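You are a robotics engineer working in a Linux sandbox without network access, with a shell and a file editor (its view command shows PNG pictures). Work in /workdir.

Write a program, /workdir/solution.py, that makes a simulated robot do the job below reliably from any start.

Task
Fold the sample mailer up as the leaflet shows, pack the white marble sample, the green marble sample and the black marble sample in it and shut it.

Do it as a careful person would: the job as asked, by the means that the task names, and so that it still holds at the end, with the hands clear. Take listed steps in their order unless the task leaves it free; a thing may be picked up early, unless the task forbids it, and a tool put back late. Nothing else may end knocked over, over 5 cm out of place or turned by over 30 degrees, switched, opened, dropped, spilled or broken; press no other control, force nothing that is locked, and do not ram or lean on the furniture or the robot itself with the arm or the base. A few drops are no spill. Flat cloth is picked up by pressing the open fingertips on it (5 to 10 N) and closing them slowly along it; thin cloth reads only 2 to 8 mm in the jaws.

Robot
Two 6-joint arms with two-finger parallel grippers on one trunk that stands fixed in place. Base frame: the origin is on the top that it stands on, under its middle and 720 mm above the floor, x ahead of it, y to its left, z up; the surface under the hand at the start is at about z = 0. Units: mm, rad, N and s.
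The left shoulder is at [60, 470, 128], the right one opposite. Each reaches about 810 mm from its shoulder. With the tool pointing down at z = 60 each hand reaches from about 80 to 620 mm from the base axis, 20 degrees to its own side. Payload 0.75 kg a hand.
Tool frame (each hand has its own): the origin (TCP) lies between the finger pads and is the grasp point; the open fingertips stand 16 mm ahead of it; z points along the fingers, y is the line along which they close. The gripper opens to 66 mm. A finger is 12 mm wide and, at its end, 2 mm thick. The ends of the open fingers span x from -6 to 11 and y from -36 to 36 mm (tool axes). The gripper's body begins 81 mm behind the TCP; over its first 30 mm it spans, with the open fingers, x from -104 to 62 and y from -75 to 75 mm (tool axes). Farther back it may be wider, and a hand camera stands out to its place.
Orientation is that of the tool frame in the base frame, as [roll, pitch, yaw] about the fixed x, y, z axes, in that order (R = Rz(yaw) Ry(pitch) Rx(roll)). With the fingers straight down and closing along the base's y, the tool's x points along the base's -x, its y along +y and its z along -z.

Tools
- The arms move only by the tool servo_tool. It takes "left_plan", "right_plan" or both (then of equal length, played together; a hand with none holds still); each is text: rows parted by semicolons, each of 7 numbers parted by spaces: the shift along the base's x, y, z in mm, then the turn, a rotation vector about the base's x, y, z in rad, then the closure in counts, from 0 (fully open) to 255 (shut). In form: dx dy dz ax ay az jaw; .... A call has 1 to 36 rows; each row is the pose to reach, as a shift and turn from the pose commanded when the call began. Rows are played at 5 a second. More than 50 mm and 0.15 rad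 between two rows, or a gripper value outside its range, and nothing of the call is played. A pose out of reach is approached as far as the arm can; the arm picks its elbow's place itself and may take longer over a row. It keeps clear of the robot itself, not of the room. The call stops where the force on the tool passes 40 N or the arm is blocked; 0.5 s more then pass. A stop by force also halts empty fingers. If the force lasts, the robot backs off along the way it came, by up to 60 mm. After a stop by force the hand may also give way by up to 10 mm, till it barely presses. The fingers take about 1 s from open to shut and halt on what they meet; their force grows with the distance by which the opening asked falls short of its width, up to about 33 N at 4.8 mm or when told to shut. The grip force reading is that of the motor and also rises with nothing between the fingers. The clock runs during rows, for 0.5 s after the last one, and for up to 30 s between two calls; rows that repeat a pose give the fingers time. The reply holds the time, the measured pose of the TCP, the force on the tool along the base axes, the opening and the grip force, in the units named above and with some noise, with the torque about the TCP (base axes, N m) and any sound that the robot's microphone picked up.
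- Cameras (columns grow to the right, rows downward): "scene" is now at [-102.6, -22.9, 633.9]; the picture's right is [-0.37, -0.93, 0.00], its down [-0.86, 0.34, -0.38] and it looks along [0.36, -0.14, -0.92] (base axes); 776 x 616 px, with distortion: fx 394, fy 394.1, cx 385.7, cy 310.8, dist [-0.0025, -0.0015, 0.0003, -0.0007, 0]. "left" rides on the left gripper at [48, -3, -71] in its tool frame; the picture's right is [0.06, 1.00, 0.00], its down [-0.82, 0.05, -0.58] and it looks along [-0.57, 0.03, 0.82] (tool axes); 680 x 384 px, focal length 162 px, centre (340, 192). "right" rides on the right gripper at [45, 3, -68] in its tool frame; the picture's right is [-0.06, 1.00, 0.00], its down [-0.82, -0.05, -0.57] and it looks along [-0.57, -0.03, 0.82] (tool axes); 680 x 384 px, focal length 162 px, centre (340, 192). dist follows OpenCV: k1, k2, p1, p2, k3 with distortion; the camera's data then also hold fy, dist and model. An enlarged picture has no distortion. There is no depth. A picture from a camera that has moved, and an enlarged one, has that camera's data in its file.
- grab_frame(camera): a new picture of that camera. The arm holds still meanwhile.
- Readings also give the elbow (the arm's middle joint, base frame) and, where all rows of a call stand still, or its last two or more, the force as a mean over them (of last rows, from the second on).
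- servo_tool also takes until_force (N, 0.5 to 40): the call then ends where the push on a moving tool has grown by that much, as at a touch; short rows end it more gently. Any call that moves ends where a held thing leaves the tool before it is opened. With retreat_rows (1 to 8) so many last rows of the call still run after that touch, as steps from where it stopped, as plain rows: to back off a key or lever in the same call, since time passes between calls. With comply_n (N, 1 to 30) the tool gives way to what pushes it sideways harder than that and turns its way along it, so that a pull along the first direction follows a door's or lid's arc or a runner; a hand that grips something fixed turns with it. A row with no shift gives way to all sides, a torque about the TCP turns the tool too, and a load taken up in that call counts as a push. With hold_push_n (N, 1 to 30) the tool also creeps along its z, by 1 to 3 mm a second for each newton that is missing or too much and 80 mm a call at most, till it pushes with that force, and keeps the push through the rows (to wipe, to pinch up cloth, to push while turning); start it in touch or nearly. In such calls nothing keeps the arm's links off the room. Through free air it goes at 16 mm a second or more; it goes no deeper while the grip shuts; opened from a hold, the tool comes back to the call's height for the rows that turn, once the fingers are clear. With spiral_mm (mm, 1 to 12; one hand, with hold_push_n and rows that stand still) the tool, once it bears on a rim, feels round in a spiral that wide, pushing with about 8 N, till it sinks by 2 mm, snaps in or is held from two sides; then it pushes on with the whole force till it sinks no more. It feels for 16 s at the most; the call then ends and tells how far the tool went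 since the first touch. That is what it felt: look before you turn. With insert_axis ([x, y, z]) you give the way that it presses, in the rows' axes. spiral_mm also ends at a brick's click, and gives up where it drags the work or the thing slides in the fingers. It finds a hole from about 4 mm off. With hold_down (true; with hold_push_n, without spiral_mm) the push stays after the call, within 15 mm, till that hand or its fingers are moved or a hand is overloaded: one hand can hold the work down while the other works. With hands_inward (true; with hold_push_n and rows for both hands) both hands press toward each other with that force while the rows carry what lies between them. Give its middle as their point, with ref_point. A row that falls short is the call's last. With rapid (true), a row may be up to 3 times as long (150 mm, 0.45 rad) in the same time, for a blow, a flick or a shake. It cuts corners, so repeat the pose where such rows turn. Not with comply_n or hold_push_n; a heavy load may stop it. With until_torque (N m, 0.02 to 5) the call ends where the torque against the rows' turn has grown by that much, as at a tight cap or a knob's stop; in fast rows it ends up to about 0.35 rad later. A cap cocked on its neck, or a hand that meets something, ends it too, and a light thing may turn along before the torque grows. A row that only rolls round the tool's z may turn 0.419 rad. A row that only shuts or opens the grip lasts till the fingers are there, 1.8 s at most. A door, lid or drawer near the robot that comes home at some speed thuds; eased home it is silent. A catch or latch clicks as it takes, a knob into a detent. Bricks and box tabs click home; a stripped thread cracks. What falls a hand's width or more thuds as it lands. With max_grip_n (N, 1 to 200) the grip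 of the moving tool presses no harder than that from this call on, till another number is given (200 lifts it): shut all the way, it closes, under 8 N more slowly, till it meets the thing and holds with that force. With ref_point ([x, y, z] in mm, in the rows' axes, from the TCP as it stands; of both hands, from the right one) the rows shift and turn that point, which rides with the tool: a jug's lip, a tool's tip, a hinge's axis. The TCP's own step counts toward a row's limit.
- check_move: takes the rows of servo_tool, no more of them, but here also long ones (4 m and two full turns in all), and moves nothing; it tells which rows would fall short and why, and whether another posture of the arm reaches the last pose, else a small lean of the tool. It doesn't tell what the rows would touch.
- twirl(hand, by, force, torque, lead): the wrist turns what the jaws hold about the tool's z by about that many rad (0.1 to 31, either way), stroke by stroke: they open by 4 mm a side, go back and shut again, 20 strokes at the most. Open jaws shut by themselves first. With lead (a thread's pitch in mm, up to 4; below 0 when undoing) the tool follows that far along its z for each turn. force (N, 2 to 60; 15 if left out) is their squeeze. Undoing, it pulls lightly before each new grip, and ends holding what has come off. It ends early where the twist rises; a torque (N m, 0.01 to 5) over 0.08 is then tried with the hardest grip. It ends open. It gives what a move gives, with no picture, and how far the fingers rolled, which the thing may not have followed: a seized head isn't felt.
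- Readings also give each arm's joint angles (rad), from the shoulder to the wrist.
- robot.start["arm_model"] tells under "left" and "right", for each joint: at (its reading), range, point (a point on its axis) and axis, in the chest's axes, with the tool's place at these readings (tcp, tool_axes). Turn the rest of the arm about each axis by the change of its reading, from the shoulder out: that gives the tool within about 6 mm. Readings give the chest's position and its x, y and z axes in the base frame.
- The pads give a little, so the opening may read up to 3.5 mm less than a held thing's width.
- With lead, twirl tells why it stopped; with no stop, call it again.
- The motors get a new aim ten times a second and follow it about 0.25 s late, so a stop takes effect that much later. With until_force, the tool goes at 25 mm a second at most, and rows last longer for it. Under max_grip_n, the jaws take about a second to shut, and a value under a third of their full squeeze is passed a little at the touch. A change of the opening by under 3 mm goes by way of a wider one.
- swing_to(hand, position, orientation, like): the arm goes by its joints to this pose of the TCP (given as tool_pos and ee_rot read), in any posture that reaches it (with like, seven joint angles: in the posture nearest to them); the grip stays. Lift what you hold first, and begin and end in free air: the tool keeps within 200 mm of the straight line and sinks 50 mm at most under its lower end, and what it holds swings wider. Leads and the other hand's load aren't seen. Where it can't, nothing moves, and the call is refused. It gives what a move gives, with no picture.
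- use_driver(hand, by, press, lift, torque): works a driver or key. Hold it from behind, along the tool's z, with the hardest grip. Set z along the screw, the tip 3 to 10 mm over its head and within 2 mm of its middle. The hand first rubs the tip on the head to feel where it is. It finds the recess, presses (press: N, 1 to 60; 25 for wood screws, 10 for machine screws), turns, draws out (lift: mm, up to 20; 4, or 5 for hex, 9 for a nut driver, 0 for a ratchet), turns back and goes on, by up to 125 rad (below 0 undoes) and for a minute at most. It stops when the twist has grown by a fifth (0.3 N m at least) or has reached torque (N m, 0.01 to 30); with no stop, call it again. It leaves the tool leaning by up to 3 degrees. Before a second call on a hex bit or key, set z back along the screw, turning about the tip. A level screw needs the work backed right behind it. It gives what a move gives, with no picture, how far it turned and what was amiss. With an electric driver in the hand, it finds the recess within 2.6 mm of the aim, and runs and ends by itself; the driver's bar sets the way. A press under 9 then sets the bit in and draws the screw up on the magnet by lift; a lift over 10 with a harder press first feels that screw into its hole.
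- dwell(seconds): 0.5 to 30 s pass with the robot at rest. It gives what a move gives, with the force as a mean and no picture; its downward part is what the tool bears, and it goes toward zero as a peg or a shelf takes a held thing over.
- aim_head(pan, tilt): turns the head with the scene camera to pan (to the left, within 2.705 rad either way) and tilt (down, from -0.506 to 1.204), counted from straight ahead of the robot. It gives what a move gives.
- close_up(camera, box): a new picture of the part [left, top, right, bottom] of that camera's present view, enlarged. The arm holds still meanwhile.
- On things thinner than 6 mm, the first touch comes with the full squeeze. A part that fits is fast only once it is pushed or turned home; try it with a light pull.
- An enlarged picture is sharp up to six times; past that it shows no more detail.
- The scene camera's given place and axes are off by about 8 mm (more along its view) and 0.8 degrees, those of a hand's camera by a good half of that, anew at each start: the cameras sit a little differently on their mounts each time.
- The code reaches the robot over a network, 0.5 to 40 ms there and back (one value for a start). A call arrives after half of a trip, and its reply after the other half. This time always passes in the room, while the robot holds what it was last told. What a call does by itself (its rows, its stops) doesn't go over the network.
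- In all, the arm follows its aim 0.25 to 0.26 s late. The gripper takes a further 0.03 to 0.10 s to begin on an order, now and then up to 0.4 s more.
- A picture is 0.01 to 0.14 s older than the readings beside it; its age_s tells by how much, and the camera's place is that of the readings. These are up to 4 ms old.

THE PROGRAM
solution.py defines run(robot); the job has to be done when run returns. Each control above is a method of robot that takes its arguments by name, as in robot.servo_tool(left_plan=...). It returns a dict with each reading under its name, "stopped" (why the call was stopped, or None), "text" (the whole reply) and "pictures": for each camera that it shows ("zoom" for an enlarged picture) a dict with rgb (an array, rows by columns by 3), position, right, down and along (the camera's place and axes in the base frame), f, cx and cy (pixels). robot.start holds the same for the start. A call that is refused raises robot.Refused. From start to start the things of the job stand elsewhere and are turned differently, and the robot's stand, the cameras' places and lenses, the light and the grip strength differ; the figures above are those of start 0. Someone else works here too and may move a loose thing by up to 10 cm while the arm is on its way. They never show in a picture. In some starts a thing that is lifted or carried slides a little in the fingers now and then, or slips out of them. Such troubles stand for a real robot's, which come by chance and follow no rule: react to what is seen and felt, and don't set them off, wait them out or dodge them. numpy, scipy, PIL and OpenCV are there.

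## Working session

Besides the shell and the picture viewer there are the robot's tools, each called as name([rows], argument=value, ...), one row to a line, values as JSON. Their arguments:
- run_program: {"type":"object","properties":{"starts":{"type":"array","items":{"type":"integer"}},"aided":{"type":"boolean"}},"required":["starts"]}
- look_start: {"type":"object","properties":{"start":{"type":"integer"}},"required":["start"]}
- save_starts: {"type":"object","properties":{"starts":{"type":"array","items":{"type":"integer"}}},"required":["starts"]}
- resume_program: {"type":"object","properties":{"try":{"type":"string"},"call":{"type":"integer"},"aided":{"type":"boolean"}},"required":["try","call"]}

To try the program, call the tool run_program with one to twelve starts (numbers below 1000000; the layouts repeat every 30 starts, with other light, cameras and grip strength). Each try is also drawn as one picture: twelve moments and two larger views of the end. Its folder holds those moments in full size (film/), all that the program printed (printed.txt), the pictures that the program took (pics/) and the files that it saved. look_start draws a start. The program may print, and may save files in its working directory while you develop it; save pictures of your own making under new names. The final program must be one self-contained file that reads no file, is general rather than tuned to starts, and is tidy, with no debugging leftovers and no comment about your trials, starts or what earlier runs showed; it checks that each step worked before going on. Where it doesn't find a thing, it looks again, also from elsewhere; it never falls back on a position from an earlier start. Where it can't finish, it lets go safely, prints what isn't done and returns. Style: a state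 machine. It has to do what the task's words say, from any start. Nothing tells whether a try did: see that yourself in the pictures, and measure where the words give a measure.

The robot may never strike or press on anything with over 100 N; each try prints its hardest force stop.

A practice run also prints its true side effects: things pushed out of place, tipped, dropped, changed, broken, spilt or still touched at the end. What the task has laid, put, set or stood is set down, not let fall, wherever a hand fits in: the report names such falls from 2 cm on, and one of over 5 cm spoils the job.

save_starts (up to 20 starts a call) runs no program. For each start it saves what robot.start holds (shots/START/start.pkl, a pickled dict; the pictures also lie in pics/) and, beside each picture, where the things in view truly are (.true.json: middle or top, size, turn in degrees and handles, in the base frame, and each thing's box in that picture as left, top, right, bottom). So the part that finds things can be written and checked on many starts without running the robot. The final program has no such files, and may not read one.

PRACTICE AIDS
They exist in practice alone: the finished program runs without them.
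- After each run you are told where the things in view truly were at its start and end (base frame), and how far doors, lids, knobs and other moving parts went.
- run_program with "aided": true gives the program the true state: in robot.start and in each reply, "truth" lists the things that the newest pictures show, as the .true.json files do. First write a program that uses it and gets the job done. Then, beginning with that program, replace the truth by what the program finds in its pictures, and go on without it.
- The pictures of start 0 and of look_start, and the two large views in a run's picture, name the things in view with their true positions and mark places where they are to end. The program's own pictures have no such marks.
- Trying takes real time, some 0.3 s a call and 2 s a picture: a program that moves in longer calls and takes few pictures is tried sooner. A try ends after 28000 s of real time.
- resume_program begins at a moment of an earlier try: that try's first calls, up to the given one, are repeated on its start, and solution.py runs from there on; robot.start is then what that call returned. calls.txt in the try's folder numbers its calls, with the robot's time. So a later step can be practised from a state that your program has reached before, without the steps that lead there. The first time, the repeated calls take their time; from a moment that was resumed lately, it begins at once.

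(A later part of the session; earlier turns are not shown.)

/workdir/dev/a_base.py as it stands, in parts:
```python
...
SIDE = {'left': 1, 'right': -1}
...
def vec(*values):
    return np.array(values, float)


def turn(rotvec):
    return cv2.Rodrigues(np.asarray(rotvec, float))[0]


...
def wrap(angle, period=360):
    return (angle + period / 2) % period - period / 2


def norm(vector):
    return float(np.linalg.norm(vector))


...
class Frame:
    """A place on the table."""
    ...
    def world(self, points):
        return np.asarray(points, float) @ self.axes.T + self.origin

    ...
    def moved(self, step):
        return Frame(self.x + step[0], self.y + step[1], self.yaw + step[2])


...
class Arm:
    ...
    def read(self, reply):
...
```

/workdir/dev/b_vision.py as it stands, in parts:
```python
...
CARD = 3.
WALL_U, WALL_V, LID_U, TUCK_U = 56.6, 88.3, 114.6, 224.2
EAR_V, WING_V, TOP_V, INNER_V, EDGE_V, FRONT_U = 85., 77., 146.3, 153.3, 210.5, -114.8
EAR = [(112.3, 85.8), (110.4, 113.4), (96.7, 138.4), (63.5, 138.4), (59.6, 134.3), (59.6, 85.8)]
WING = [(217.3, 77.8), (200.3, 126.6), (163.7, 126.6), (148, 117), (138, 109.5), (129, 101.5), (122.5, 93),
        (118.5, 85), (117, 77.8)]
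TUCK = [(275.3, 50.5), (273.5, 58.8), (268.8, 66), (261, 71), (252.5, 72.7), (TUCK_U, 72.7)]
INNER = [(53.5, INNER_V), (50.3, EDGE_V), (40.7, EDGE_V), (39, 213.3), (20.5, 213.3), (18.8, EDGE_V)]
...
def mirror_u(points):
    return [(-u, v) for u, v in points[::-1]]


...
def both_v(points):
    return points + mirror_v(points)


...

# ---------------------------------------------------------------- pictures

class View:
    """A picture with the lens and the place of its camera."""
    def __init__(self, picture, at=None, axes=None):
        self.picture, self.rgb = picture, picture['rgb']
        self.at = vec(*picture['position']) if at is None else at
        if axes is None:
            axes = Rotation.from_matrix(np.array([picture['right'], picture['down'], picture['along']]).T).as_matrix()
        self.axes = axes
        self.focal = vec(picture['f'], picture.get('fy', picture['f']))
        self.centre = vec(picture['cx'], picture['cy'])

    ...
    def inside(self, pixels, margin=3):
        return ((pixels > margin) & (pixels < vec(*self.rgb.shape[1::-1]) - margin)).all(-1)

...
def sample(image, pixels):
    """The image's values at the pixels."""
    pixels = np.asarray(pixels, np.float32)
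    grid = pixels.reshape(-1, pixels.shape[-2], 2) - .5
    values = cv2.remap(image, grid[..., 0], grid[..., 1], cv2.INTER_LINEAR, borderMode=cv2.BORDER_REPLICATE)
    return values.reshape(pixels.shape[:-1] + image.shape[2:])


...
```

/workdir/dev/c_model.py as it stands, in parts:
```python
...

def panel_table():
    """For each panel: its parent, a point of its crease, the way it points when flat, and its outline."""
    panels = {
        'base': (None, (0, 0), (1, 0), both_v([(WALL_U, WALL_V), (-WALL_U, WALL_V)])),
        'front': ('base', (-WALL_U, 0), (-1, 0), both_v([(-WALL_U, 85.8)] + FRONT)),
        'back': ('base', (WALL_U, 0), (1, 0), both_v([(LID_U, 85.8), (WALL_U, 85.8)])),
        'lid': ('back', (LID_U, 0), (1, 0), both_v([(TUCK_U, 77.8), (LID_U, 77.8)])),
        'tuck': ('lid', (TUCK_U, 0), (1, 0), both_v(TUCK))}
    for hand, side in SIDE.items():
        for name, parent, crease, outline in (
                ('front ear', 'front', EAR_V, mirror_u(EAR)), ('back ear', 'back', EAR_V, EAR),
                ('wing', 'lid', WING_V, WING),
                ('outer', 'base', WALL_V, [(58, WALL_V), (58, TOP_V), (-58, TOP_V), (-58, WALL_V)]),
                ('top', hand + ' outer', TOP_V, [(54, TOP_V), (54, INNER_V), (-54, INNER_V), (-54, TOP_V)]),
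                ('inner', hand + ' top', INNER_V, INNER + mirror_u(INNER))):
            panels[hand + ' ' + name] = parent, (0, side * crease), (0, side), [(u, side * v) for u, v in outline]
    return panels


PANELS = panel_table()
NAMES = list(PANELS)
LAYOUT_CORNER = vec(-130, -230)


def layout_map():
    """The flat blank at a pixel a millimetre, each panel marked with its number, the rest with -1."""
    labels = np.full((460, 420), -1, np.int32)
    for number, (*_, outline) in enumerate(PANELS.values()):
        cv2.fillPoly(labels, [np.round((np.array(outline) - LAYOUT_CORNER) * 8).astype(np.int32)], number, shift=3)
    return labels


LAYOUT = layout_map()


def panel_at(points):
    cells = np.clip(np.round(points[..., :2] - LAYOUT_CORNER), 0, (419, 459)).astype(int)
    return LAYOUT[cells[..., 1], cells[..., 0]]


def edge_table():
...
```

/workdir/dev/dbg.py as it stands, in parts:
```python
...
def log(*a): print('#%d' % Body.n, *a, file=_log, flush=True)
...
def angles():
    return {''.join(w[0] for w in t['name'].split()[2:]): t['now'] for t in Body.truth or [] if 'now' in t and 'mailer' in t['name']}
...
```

View /workdir/view/a.png

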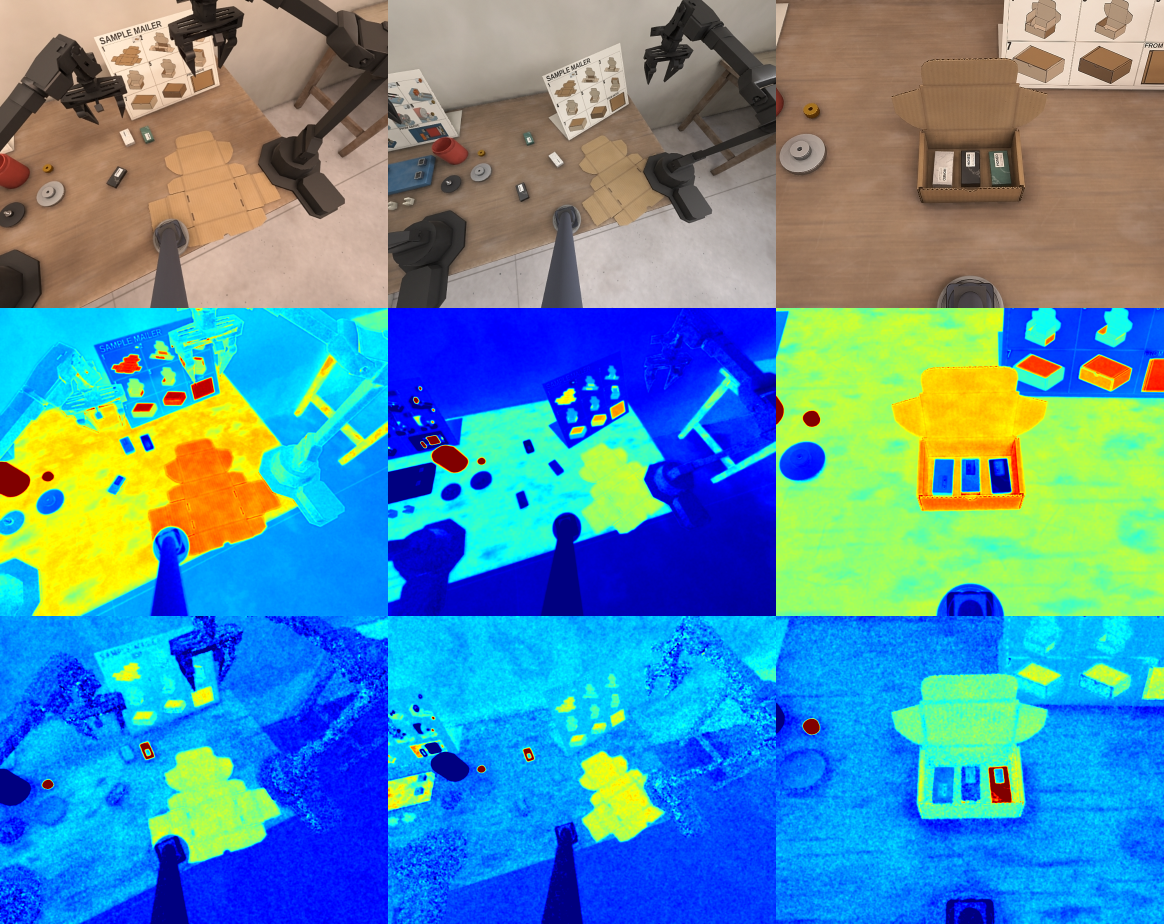

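```bash
mkdir -p /workdir/src && cd /workdir && cp dev/a_base.py src/a_base.py && python3 - <<'EOF'
b=open('dev/b_vision.py').read(); c=open('dev/c_model.py').read()
shape=b[:b.index('# ---------------------------------------------------------------- pictures')]
pics=b[b.index('# ---------------------------------------------------------------- pictures'):]
pics=pics.replace('''        self.axes = axes
        self.focal''','''        self.axes = axes
        self.focal''')
model='''
def panel_table():
    """For each panel: its parent, a point of its crease, the way it points when flat, and its outline."""
    panels = {
        'base': (None, (0, 0), (1, 0), both_v([(WALL_U, WALL_V), (-WALL_U, WALL_V)])),
        'front': ('base', (-WALL_U, 0), (-1, 0), both_v([(-WALL_U, 85.8), (FRONT_U, 85.8)])),
        'back': ('base', (WALL_U, 0), (1, 0), both_v([(LID_U, 85.8), (WALL_U, 85.8)])),
        'lid': ('back', (LID_U, 0), (1, 0), both_v([(TUCK_U, 77.8), (LID_U, 77.8)])),
        'tuck': ('lid', (TUCK_U, 0), (1, 0), both_v(TUCK))}
    for hand, side in SIDE.items():
        for name, parent, crease, outline in (
                ('front ear', 'front', EAR_V, mirror_u(EAR)), ('back ear', 'back', EAR_V, EAR),
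                ('wing', 'lid', WING_V, WING),
                ('outer', 'base', WALL_V, [(58, WALL_V), (58, TOP_V), (-58, TOP_V), (-58, WALL_V)]),
                ('top', hand + ' outer', TOP_V, [(54, TOP_V), (54, INNER_V), (-54, INNER_V), (-54, TOP_V)]),
                ('inner', hand + ' top', INNER_V, INNER[:2] + mirror_u(INNER[:2]))):
            panels[hand + ' ' + name] = parent, (0, side * crease), (0, side), [(u, side * v) for u, v in outline]
    return panels


def slab(outline, height):
    return np.array([(u, v, z) for u, v in outline for z in (0, height)], float)


PANELS = panel_table()
SLABS = {name: slab(panel[3], CARD) for name, panel in PANELS.items()}
SAMPLE = slab([(35, 17.5), (35, -17.5), (-35, -17.5), (-35, 17.5)], 16)


class Mailer:
    """The mailer's place and the angles of its creases."""

    def __init__(self, frame, angles=None):
        self.frame, self.angles = frame, dict(angles or dict.fromkeys(list(PANELS)[1:], 0.))

    def solids(self):
        """The corners of each panel in the table's frame."""
        placed = {'base': (self.frame.axes, self.frame.origin)}
        for name, angle in self.angles.items():
            parent, crease, way, _ = PANELS[name]
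            axes, offset = placed[parent]
            step, pivot = turn(np.radians(angle) * vec(way[1], -way[0], 0)), vec(*crease, CARD / 2)
            placed[name] = axes @ step, axes @ (pivot - step @ pivot) + offset
        return [SLABS[name] @ axes.T + offset for name, (axes, offset) in placed.items()]

    def changed(self, names, step):
        """The mailer moved by the step's first three values, with the named creases turned by the others."""
        turned = {name: self.angles[name] + change for name, change in zip(names, step[3:])}
        return Mailer(self.frame.moved(step[:3]), {**self.angles, **turned})


'''
open('src/b_shape.py','w').write(shape.rstrip('\n')+'\n\n'+model.rstrip('\n')+'\n')
open('src/c_cameras.py','w').write('\n\n'+pics)
EOF
cat > src/d_seeing.py <<'EOF'


# ---------------------------------------------------------------- finding things

class Chart:
    """A picture laid out on the table's plane, with x along its rows and y down its columns."""

    def __init__(self, view, low, high, scale, wood=None):
        self.eye, self.low, self.scale = view.at, vec(*low), scale
        x, y = np.meshgrid(*(np.arange(a, b, scale) for a, b in zip(low, high)))
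        self.places = np.dstack([x, y, 0 * x])
        pixels = view.pixels(self.places)
        self.seen = view.inside(pixels, 1) & ((self.places - view.at) @ view.axes[:, 2] > 10)
        self.rgb = sample(view.rgb.astype(np.float32), pixels)
        red, green, blue = cv2.split(cv2.GaussianBlur(np.log(self.rgb + 4), (0, 0), .8))
        tints = np.dstack([red - blue, green - (red + blue) / 2, red])
        self.wood = self.wood_among(tints[self.seen]) if wood is None else wood
        self.warmth, self.greenness, self.light = np.moveaxis(tints - self.wood, 2, 0).astype(np.float32)

    @staticmethod
    def wood_among(tints):
        """The commonest warm tint."""
        warm = tints[tints[:, 0] > np.percentile(tints[:, 0], 90) - .25]
        wood = np.median(warm[warm[:, 1] < np.median(warm[:, 1])], 0)
        for _ in range(4):
            wood = np.median(warm[(np.abs(warm - wood)[:, :2] < (.09, .035)).all(1)], 0)
        return wood

    def greyness(self):
        """From -1 on wood and card to 1 on grey, black, white or green things."""
        return np.clip((-self.warmth - .15) / .07, -1, 1) * self.seen

    def card(self):
        """From -1 on wood and on white things to 1 on card; 0 where the robot or a dark thing hides the table."""
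        card = np.clip((.35 * self.warmth + self.greenness - .052) / .03, -1, 1)
        grey = np.clip(self.greyness(), 0, 1)
        return (card * (1 - grey) - grey * (self.light > .15)).astype(np.float32) * self.seen

    def cells(self, points):
        """Where the points show in the chart."""
        flat = self.eye[:2] + (points[..., :2] - self.eye[:2]) * self.eye[2] / (self.eye[2] - points[..., 2:])
        return (flat - self.low) / self.scale

    def cover(self, solids):
        """The part of the chart that convex solids cover."""
        mask = np.zeros(self.seen.shape, np.uint8)
        for corners in solids:
            cv2.fillConvexPoly(mask, cv2.convexHull(np.round(16 * self.cells(corners)).astype(np.int32)), 1, shift=4)
        return mask

    def total(self, evidence, solids):
        """The evidence summed over what the solids cover, in square millimetres."""
        mask = self.cover(solids)
        return cv2.mean(evidence, mask)[0] * cv2.countNonZero(mask) * self.scale ** 2

    def sweep(self, evidence, solids, about):
        """For each cell, the evidence summed over what the solids would cover if `about` were moved there."""
        mask = self.cover(solids)
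        anchor = np.round(self.cells(about)).astype(int)
        left, top, width, height = cv2.boundingRect(np.vstack([cv2.findNonZero(mask)[:, 0], anchor]).astype(np.int32))
        return self.scale ** 2 * cv2.filter2D(evidence, -1, mask[top:top + height, left:left + width].astype(np.float32),
                                              anchor=(int(anchor[0] - left), int(anchor[1] - top)),
                                              borderType=cv2.BORDER_CONSTANT)


def climb(score, spread, rounds):
    """The step from zero at which the score is highest, found by an evolution strategy."""
    random = np.random.default_rng(0)
    step, scatter = np.zeros(len(spread)), np.diag(np.square(spread, dtype=float))
    for _ in range(rounds):
        tries = random.multivariate_normal(np.zeros(len(step)), scatter, 14)
        tries = np.vstack([tries, -tries])
        best = tries[np.argsort([-score(step + each) for each in tries])[:7]]
        step, scatter = step + best.mean(0), .68 * scatter + .32 * best.T @ best / len(best)
    return step


def search_mailer(chart, mailer, yaws):
    """The mailer, folded as it is, at the place in the whole chart that it fits best."""
    evidence, middle = chart.card(), chart.places.mean((0, 1))
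    best = -np.inf, None
    for yaw in yaws:
        sums = chart.sweep(evidence, Mailer(Frame(*middle[:2], yaw), mailer.angles).solids(), middle)
        cell = np.unravel_index(sums.argmax(), sums.shape)
        best = max(best, (sums[cell], Frame(*chart.places[cell][:2], yaw)), key=lambda found: found[0])
    return Mailer(best[1], mailer.angles)


def fit_mailer(chart, mailer, creases, spread=3.):
    """Fit the mailer's place and its creases, each named with the angles between which it may stand.

    Returns the mailer and the area of it that lies where the chart shows bare table.
    """
    evidence, names = chart.card(), list(creases)

    def score(step):
        return chart.total(evidence, mailer.changed(names, step).solids()) - 1.5 * np.abs(step[3:]).sum()

    for rounds in (10, 26):
        for k, (name, (low, high)) in enumerate(creases.items()):
            steps = np.outer(np.r_[0, np.arange(low, high + 1, 4) - mailer.angles[name]], np.eye(3 + len(names))[3 + k])
            mailer = mailer.changed(names, max(steps, key=score))
        mailer = mailer.changed(names, climb(score, [spread, spread, spread / 3] + [2.5] * len(names), rounds))
        spread = 1.5
    bare = (cv2.GaussianBlur(evidence, (0, 0), 1.5) < -.5) & (chart.greyness() < 0) & (chart.cover(mailer.solids()) > 0)
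    return mailer, cv2.countNonZero(cv2.erode(bare.astype(np.uint8), np.ones((3, 3)))) * chart.scale ** 2


def colour_of(chart, frame):
    """Which of the three samples lies at the frame."""
    mask = chart.cover([frame.world(SAMPLE * (.92, .85, 1))]) > 0
    if np.percentile(chart.greenness[mask], 65) > .085:
        return 'green'
    return 'white' if np.percentile(chart.light[mask], 30) > -.25 else 'black'


def find_samples(chart, count=8):
    """The things in the chart that have a sample's outline, best first, each as (fit, colour, frame)."""
    evidence, middle = chart.greyness().astype(np.float32), chart.places.mean((0, 1))
    halo = SAMPLE * (41 / 35, 23.5 / 17.5, 1)

    def fit(frame):
        return (2 * chart.total(evidence, [frame.world(SAMPLE)]) - chart.total(evidence, [frame.world(halo)]))

    yaws = np.arange(0, 180, 12)
    sums = np.array([2 * chart.sweep(evidence, [Frame(*middle[:2], yaw).world(SAMPLE)], middle)
                     - chart.sweep(evidence, [Frame(*middle[:2], yaw).world(halo)], middle) for yaw in yaws])
    best, found = sums.max(0), []
    for _ in range(count):
        cell = np.unravel_index(best.argmax(), best.shape)
        if best[cell] < 1500:
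            break
        best[np.linalg.norm(chart.places - chart.places[cell], axis=2) < 30] = 0
        frame = Frame(*chart.places[cell][:2], yaws[sums[:, cell[0], cell[1]].argmax()])
        frame = frame.moved(climb(lambda step: fit(frame.moved(step)), [3, 3, 5], 14))
        whole = chart.total(chart.seen.astype(np.float32), [frame.world(halo)])
        found.append((fit(frame) / whole, colour_of(chart, frame), frame))
    return sorted(found, key=lambda each: -each[0])
EOF
cat > dev/t_find.py <<'EOF'
import pickle,json,glob,time,sys
for f in ('a_base','b_shape','c_cameras','d_seeing'): exec(open(f'/workdir/src/{f}.py').read())
np.set_printoptions(precision=2,suppress=True)
for s in (map(int,sys.argv[1:]) if sys.argv[1:] else range(30)):
    st=pickle.load(open(f'/workdir/shots/{s}/start.pkl','rb')); v=View(st['pictures']['scene']); T=json.load(open(f'/workdir/shots/{s}/pics/000_scene.true.json')); T=T if isinstance(T,list) else T['things']
    t0=time.time(); c=Chart(v,(-200,-620),(600,420),4); m=search_mailer(c,Mailer(Frame()),range(-180,180,8))
    c2=Chart(v,m.frame.origin[:2]-300,m.frame.origin[:2]+300,1.5,c.wood); m,bad=fit_mailer(c2,m,{})
    t1=time.time(); c3=Chart(v,(-80,-300),(580,380),2,c.wood); S=find_samples(c3)
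    M=[t for t in T if t['name']=='sample mailer']; M=M and vec(m.frame.x-M[0]['centre'][0],m.frame.y-M[0]['centre'][1],wrap(m.frame.yaw-M[0]['yaw']-90))
    TS=[t for t in T if t['name']=='marble sample']; o=[]
    for q,col,F in S:
        t=min(TS,key=lambda t:norm(vec(*t['centre'][:2])-F.origin[:2])); d=F.origin[:2]-t['centre'][:2]
        o.append('%s%.2f'%(col[0],q)+('(%.0f,%.0f,%.0f)'%(*d,wrap(F.yaw-t['yaw'],180)) if norm(d)<30 else '[%.0f,%.0f]'%(F.x,F.y)))
    print(s,c.wood,np.round(M,1),round(bad),' '.join(o),'%.1f %.1f'%(t1-t0,time.time()-t1))
EOF
python3 dev/t_find.py
```

```text
0 [ 0.39 -0.    5.03] [ 8.1 -6.8 -0.2] 266 g0.91(8,-7,-1) w0.91(9,-7,-0) w0.84[-62,333] w0.63[537,-171] b0.63(11,-8,5) b0.61[532,265] w0.59[288,303] b0.52[40,12] 0.8 0.6
1 [0.47 0.01 4.96] [-0.3  9.8 -0. ] 54 g0.92(2,11,0) w0.88(4,12,0) w0.69[516,-17] w0.65[525,-137] w0.62[319,334] w0.60[285,329] b0.53(7,13,-8) b0.51[35,5] 0.7 0.6
2 [0.41 0.04 5.08] [-3.2 12.5  1.5] 317 g0.90(-12,14,1) w0.79(-13,21,-1) b0.72(-10,13,0) w0.61[462,-71] w0.60[445,-186] w0.59[265,321] w0.59[293,333] b0.53[27,18] 0.7 0.6
3 [0.46 0.03 5.01] [-4.9 -3.7 -0.5] 50 g0.92(-4,-6,0) w0.91(-5,-4,-0) w0.70[538,-98] b0.69(-2,-5,3) w0.66[530,-215] w0.65[530,-216] w0.59[297,325] w0.58[286,308] 0.7 0.6
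4 [ 0.42 -0.02  5.03] [12.9 12.2 -0.5] 340 g0.90(14,9,-1) w0.89(14,7,-1) w0.74[-61,-258] w0.65[530,-199] w0.62[-55,333] b0.58(24,7,7) w0.53[-55,261] w0.51[-57,194] 0.8 0.6
5 [0.44 0.01 5.02] [21.  -7.8 -0.2] 180 g0.94(20,-2,1) w0.89(15,0,0) w0.83[-63,-258] b0.74(22,3,-1) w0.65[502,-78] w0.65[506,-203] w0.59[332,322] w0.59[299,312] 0.7 0.6
6 [0.35 0.02 5.3 ] [ 0.7 -3.6 -0.5] 115 g0.92(3,-5,-2) w0.91(3,-4,-1) w0.65[509,33] w0.65[494,-83] w0.62[493,-213] w0.60[288,310] b0.60(4,-5,5) w0.59[305,325] 0.7 0.6
7 [0.44 0.02 5.04] [10.5 -0.6  0.4] 378 g0.91(5,3,1) w0.91(8,2,1) w0.68[490,-12] b0.64(8,-0,-4) w0.64[490,-130] w0.59[282,315] w0.58[315,320] b0.52[41,-4] 0.7 0.6
8 [ 0.51 -0.    4.9 ] [5.6 2.1 1.1] 2 w0.91(2,8,1) g0.84(6,9,5) w0.68[499,-34] b0.66(-1,14,2) w0.65[509,-156] w0.65[509,-154] w0.61[308,333] w0.57[274,327] 0.7 0.6
9 [0.5  0.01 5.18] [ 0.7  4.9 -1. ] 133 w0.93(4,-0,0) g0.90(3,0,-0) w0.69[485,28] w0.65[504,-88] w0.61[300,308] w0.60[288,316] w0.59[317,315] b0.56(5,-1,-1) 0.7 0.6
10 [ 0.46 -0.    4.97] [10.4 10.2  1.4] 151 g0.91(2,16,1) w0.90(3,12,2) b0.73(0,12,1) b0.71[529,114] b0.66[544,-65] w0.66[461,-88] w0.64[488,-212] w0.61[275,328] 0.7 0.6
11 [0.46 0.01 4.93] [ 9.5  1.1 -0.6] 749 g0.91(13,-6,-0) w0.89(10,-4,-0) w0.75[-61,-258] w0.68[526,-60] w0.64[427,-77] w0.63[-58,167] w0.62[428,-195] b0.56(13,-6,1) 0.7 0.6
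12 [ 0.44 -0.01  5.01] [-5.6 -4.4  0.1] 1166 g0.91(-5,-10,-1) w0.89(-1,-8,-0) w0.62[419,-111] w0.62[280,289] w0.60[300,314] w0.59[425,-228] w0.57[502,-218] b0.52(-9,-12,5) 0.7 0.6
13 [ 0.46 -0.02  4.99] [0.5 1.8 0.5] 387 w0.88(-5,-2,1) g0.86(-4,2,1) w0.66[481,-38] b0.66(-5,0,1) w0.64[494,-156] w0.60[281,311] w0.59[291,326] b0.52[31,-13] 0.7 0.6
14 [ 0.44 -0.01  4.94] [-0.8 -8.8  0.3] 7 w0.92(-4,-8,1) g0.92(-3,-7,1) w0.67[466,8] w0.65[528,40] b0.65(-3,-9,-1) w0.63[492,-108] w0.58[296,323] w0.56[283,307] 0.7 0.6
15 [ 0.57 -0.    5.11] [-4.3 -2.8  0.5] 2 g0.91(-7,-1,1) w0.91(-8,-1,1) w0.66[499,-48] w0.63[509,-169] w0.61[301,314] w0.60[283,313] b0.59(-5,-1,1) b0.54[22,20] 0.7 0.6
16 [ 0.38 -0.02  5.02] [ 5.7  5.9 -0.3] 54 g0.94(8,5,-0) w0.91(5,6,0) w0.69[547,41] w0.68[531,-204] w0.66[534,-73] b0.62(10,7,-2) w0.58[287,323] w0.58[320,326] 0.7 0.6
17 [0.38 0.   4.95] [-4.1  8.8  0.8] 308 g0.90(-9,9,-1) w0.90(-7,8,1) b0.74(-7,9,-0) w0.62[490,-203] w0.62[378,-110] w0.60[272,315] w0.59[304,324] w0.58[423,-228] 0.7 0.6
18 [ 0.48 -0.03  5.11] [  5.8 -17.   -0.9] 43 w0.92(12,-15,-1) g0.89(9,-18,-2) b0.76[541,349] b0.63[546,-113] w0.59[544,-148] w0.58[294,302] w0.57[327,309] b0.56(17,-18,-2) 0.7 0.6
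19 [0.41 0.01 5.1 ] [-10.1   3.7  -0.5] 778 w0.93(-9,3,0) g0.92(-8,3,-1) b0.73(-9,4,2) b0.71[271,345] w0.69[546,-109] w0.67[452,-120] w0.63[466,-242] w0.59[274,220] 0.7 0.6
20 [ 0.46 -0.01  4.95] [10.5 -3.4 -0. ] 54 w0.93(6,-2,1) g0.91(9,-2,1) w0.67[527,-69] w0.67[473,-94] b0.64(11,-1,2) w0.64[489,-212] w0.59[283,313] w0.58[304,329] 0.7 0.6
21 [ 0.45 -0.    4.9 ] [-14.1   7.3  -0.3] 68 w0.92(-15,8,0) g0.90(-14,8,-0) b0.71(-13,7,-0) w0.66[534,14] w0.64[520,-100] w0.61[520,-231] w0.58[267,323] w0.57[300,327] 0.7 0.6
22 [0.52 0.01 4.99] [ 8.9 -2.5  0.4] 148 g0.90(5,-2,1) w0.89(7,-4,1) b0.78[546,348] w0.64[506,7] b0.63[516,82] b0.58(7,-2,5) w0.57[514,-119] w0.57[285,309] 0.7 0.6
23 [0.4  0.02 4.93] [9.5 1.  0.6] 68 g0.92(7,1,0) w0.89(7,1,-1) b0.69(7,2,0) w0.66[549,62] w0.64[524,-44] w0.61[508,-174] w0.59[304,331] w0.57[291,316] 0.7 0.6
24 [ 0.4  -0.01  4.98] [  5.2 -11.5  -0.1] 9 w0.92(8,-7,0) g0.88(11,-5,-1) b0.73(12,-3,1) w0.69[489,-91] w0.66[526,-71] w0.65[500,-214] w0.65[500,-215] w0.60[284,319] 0.7 0.6
25 [ 0.48 -0.    4.94] [11.7 11.2  0.5] 25 g0.90(14,12,1) w0.85(11,12,0) b0.81(13,14,-1) b0.77[546,-4] w0.65[444,-32] w0.63[442,-152] w0.58[241,278] b0.55[-49,49] 0.7 0.6
26 [0.44 0.02 4.97] [-3.9 -5.7 -0.7] 346 g0.93(-2,-7,-0) w0.91(-2,-7,-0) w0.68[477,4] w0.64[497,-112] w0.59[300,321] w0.58[283,306] b0.54(-3,-8,-1) b0.52[21,22] 0.7 0.6
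27 [ 0.55 -0.    4.95] [7.5 3.8 0.2] 155 w0.84(9,5,2) g0.84(10,6,-1) w0.74[549,19] w0.68[541,-99] b0.68(8,6,3) w0.60[284,320] w0.59[318,324] b0.52[41,1] 0.7 0.6
28 [0.4  0.01 4.82] [ 0.5 -1.4 -0.2] 250 g0.86(1,-7,1) w0.84(2,-9,-1) b0.68[527,111] b0.65[498,-70] w0.60[498,-92] w0.59[303,319] w0.59[498,23] b0.51(-0,-7,6) 0.7 0.6
29 [ 0.49 -0.02  4.9 ] [  1.7 -10.7   0.6] 74 w0.91(0,-5,-0) g0.91(3,-3,2) b0.80(-1,-2,2) w0.68[545,-102] w0.64[422,-115] w0.62[436,-240] w0.59[295,331] w0.57[274,313] 0.7 0.6
```

```bash
cd /workdir; python3 - <<'EOF'
s=open('src/d_seeing.py').read()
s=s.replace("return np.clip((-self.warmth - .15) / .07, -1, 1) * self.seen","return np.clip((-self.warmth - .15) / .07 + np.maximum(-self.light - .5, 0) / .12, -1, 1) * self.seen")
a=s.index("def find_samples")
s=s[:a]+'''def find_samples(chart, count=8):
    """The things in the chart that have a sample's outline, best first, each as (fit, colour, frame).

    The fit is 1 for a grey outline with clear table all round it, and 0 where the two look alike.
    """
    evidence, middle = chart.greyness() + ~chart.seen * np.float32(.5), chart.places.mean((0, 1))
    halo = SAMPLE * (42 / 35, 24.5 / 17.5, 1)

    def contrast(measure, frame):
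        inner, outer = (measure([frame.world(solid)]) for solid in (SAMPLE, halo))
        area, whole = (chart.cover([frame.world(solid)]).sum() * chart.scale ** 2 + 1e-6 for solid in (SAMPLE, halo))
        return (inner / area - (outer - inner) / (whole - area + 1e-6)) / 2

    def fit(frame):
        return contrast(lambda solids: chart.total(evidence, solids), frame)

    yaws = np.arange(0, 180, 12)
    fits = np.array([contrast(lambda solids: chart.sweep(evidence, solids, middle), Frame(*middle[:2], yaw))
                     for yaw in yaws])
    best, found = fits.max(0), []
    for _ in range(count):
        cell = np.unravel_index(best.argmax(), best.shape)
        if best[cell] < .35:
            break
        best[np.linalg.norm(chart.places - chart.places[cell], axis=2) < 30] = 0
        frame = Frame(*chart.places[cell][:2], yaws[fits[:, cell[0], cell[1]].argmax()])
        frame = frame.moved(climb(lambda step: fit(frame.moved(step)), [3, 3, 5], 14))
        found.append((fit(frame), colour_of(chart, frame), frame))
    return sorted(found, key=lambda each: -each[0])
'''
open('src/d_seeing.py','w').write(s)
EOF
python3 dev/t_find.py | cut -d']' -f3-
```

```text
 86 w0.93(9,-8,-0) w0.92(9,-8,0) g0.92(9,-7,-0) b0.82(8,-7,1) b0.64[529,63] b0.60[524,62] b0.48[483,-85] w0.46[289,291] 0.9 1.1
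 27 g0.93(2,11,-0) w0.89(4,12,-1) b0.86(4,13,-2) w0.65[532,3] w0.62[516,-16] w0.53[525,-136] w0.53[525,-134] w0.50[533,-263] 0.8 1.1
 279 g0.93(-12,15,1) b0.87(-10,13,1) w0.85(-13,21,-0) w0.61[461,-71] w0.53[445,-183] w0.52[480,-55] w0.48[287,311] b0.38[4,-20] 0.8 1.1
 50 g0.94(-4,-6,-0) w0.93(-5,-5,-1) b0.90(-5,-5,2) b0.89(-6,-5,1) b0.88(-5,-5,1) w0.63[538,-98] w0.48[298,328] w0.47[277,294] 0.8 1.1
 385 w0.90(14,7,-1) g0.90(14,9,0) b0.82(18,7,1) b0.65[528,68] b0.58[502,66] w0.49[-61,-263] b0.48[483,-77] w0.38[-55,341] 0.8 1.1
 0 g0.95(20,-2,1) b0.93(19,3,0) b0.92(19,2,-0) w0.91(15,0,-0) w0.70[-63,-260] w0.64[501,-77] w0.53[505,-203] w0.53[535,-59] 0.8 1.0
 70 g0.92(3,-5,-2) w0.92(3,-4,-0) b0.83(2,-6,0) w0.63[527,51] w0.60[508,34] w0.55[542,-227] w0.53[494,-81] w0.52[493,-214] 0.8 1.0
 40 w0.92(8,2,0) g0.92(5,3,1) b0.87(7,0,1) w0.64[489,-12] w0.55[540,9] w0.53[489,-128] w0.46[295,299] w0.44[490,-250] 0.7 1.0
 0 w0.92(2,7,1) b0.90(-3,13,1) g0.82(6,9,3) w0.64[498,-33] w0.53[509,-157] w0.53[508,-154] w0.52[535,-13] w0.46[283,312] 0.7 1.0
 122 w0.94(5,-0,0) g0.93(3,0,-1) b0.83(2,-2,-2) w0.59[485,28] w0.58[499,48] w0.57[537,-210] w0.53[540,55] w0.49[307,331] 0.8 1.0
 29 g0.94(2,16,1) w0.92(3,12,2) b0.92(-2,12,1) b0.72[553,349] b0.60[531,116] w0.58[460,-89] w0.54[488,-212] b0.54[548,-61] 0.8 1.1
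 522 g0.94(12,-6,-1) w0.92(10,-4,-1) b0.84(10,-5,1) w0.65[427,-77] w0.59[444,-59] w0.56[428,-194] w0.55[528,-59] w0.52[-61,-264] 0.8 1.0
 1206 g0.92(-5,-11,-1) w0.92(-1,-7,-0) b0.79(-13,-11,3) w0.59[418,-110] w0.57[435,-92] w0.50[424,-226] w0.47[301,316] w0.47[281,285] 0.8 1.0
 410 g0.92(-5,2,-1) w0.91(-5,-2,0) b0.84(-6,0,2) w0.62[480,-39] w0.58[496,-20] w0.54[493,-156] w0.53[538,-14] w0.48[289,330] 0.8 1.0
 0 g0.94(-3,-7,0) w0.94(-4,-7,0) b0.88(-4,-7,-1) w0.59[466,8] w0.57[531,-229] w0.56[479,29] w0.54[538,42] w0.50[491,-106] 0.7 1.0
 2 g0.93(-7,-1,0) w0.93(-7,-1,1) w0.93(-8,-1,0) g0.92(-8,-1,1) b0.86(-8,-1,0) w0.66[499,-47] w0.56[508,-167] w0.48[286,294] 0.7 1.0
 43 g0.94(7,5,-0) w0.92(6,6,0) b0.90(8,7,0) w0.69[550,43] w0.52[534,-71] w0.49[516,-194] w0.45[284,314] w0.44[530,-93] 0.7 1.1
 202 w0.91(-7,8,0) g0.90(-9,9,-1) b0.88(-7,9,0) w0.56[377,-110] w0.53[423,-230] w0.48[293,303] w0.46[487,-49] w0.44[267,321] 0.9 1.1
 29 g0.93(9,-18,-2) w0.92(12,-15,-1) b0.90(12,-17,0) b0.72[536,71] b0.72[542,72] w0.53[538,-252] w0.47[543,-154] w0.46[330,301] 0.8 1.1
 88 w0.93(-9,3,0) g0.92(-7,3,-1) b0.88(-8,4,2) w0.57[451,-120] b0.56[259,335] w0.52[465,-243] b0.50[285,345] w0.46[289,203] 0.8 1.1
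 36 w0.94(6,-2,0) g0.93(9,-1,1) b0.88(8,-1,1) w0.57[473,-93] w0.54[546,-67] w0.52[489,-214] w0.49[280,319] w0.48[319,313] 0.8 1.0
 47 w0.92(-15,8,0) b0.89(-14,9,0) g0.80(-14,8,1) w0.60[534,15] w0.54[519,-231] w0.51[519,-101] w0.46[287,308] w0.44[515,-128] 0.8 1.1
 112 w0.92(7,-4,1) g0.92(5,-2,0) b0.82(5,-3,1) w0.59[532,-237] w0.55[505,7] b0.53[490,75] w0.49[302,292] w0.47[320,311] 0.8 1.1
 63 g0.92(7,1,0) w0.91(6,1,-1) b0.87(6,2,1) w0.67[550,64] w0.59[555,-186] w0.56[507,-174] w0.53[524,-44] w0.48[291,299] 0.8 1.1
 2 b0.93(9,-3,1) w0.92(8,-7,0) w0.92(8,-6,-0) g0.87(10,-4,-0) w0.58[489,-90] w0.51[538,-69] w0.48[283,321] w0.46[501,-245] 0.8 1.1
 25 w0.90(11,12,-1) g0.90(14,12,1) g0.89(13,12,1) b0.89(11,13,-0) b0.66[533,96] b0.66[533,97] w0.60[444,-32] w0.53[441,-151] 0.8 1.1
 86 w0.93(-3,-7,0) g0.93(-2,-7,-0) b0.84(-3,-8,-1) w0.59[476,5] w0.58[491,24] w0.57[553,34] w0.57[530,-236] w0.48[290,289] 0.8 1.1
 43 g0.91(9,6,-0) w0.88(9,5,2) b0.84(5,6,2) w0.74[549,19] w0.55[541,-97] w0.55[536,-221] w0.54[540,-105] w0.48[305,304] 0.8 1.1
 248 g0.92(1,-6,0) w0.89(2,-9,-1) b0.86(-4,-8,0) b0.55[497,24] b0.51[496,101] w0.50[509,-215] w0.49[303,320] w0.47[297,285] 0.8 1.1
 22 w0.92(0,-5,-0) g0.91(3,-3,1) g0.90(3,-3,1) b0.90(-2,-3,1) g0.90(3,-3,1) w0.59[421,-114] w0.58[438,-96] w0.54[436,-242] 0.9 1.1
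```

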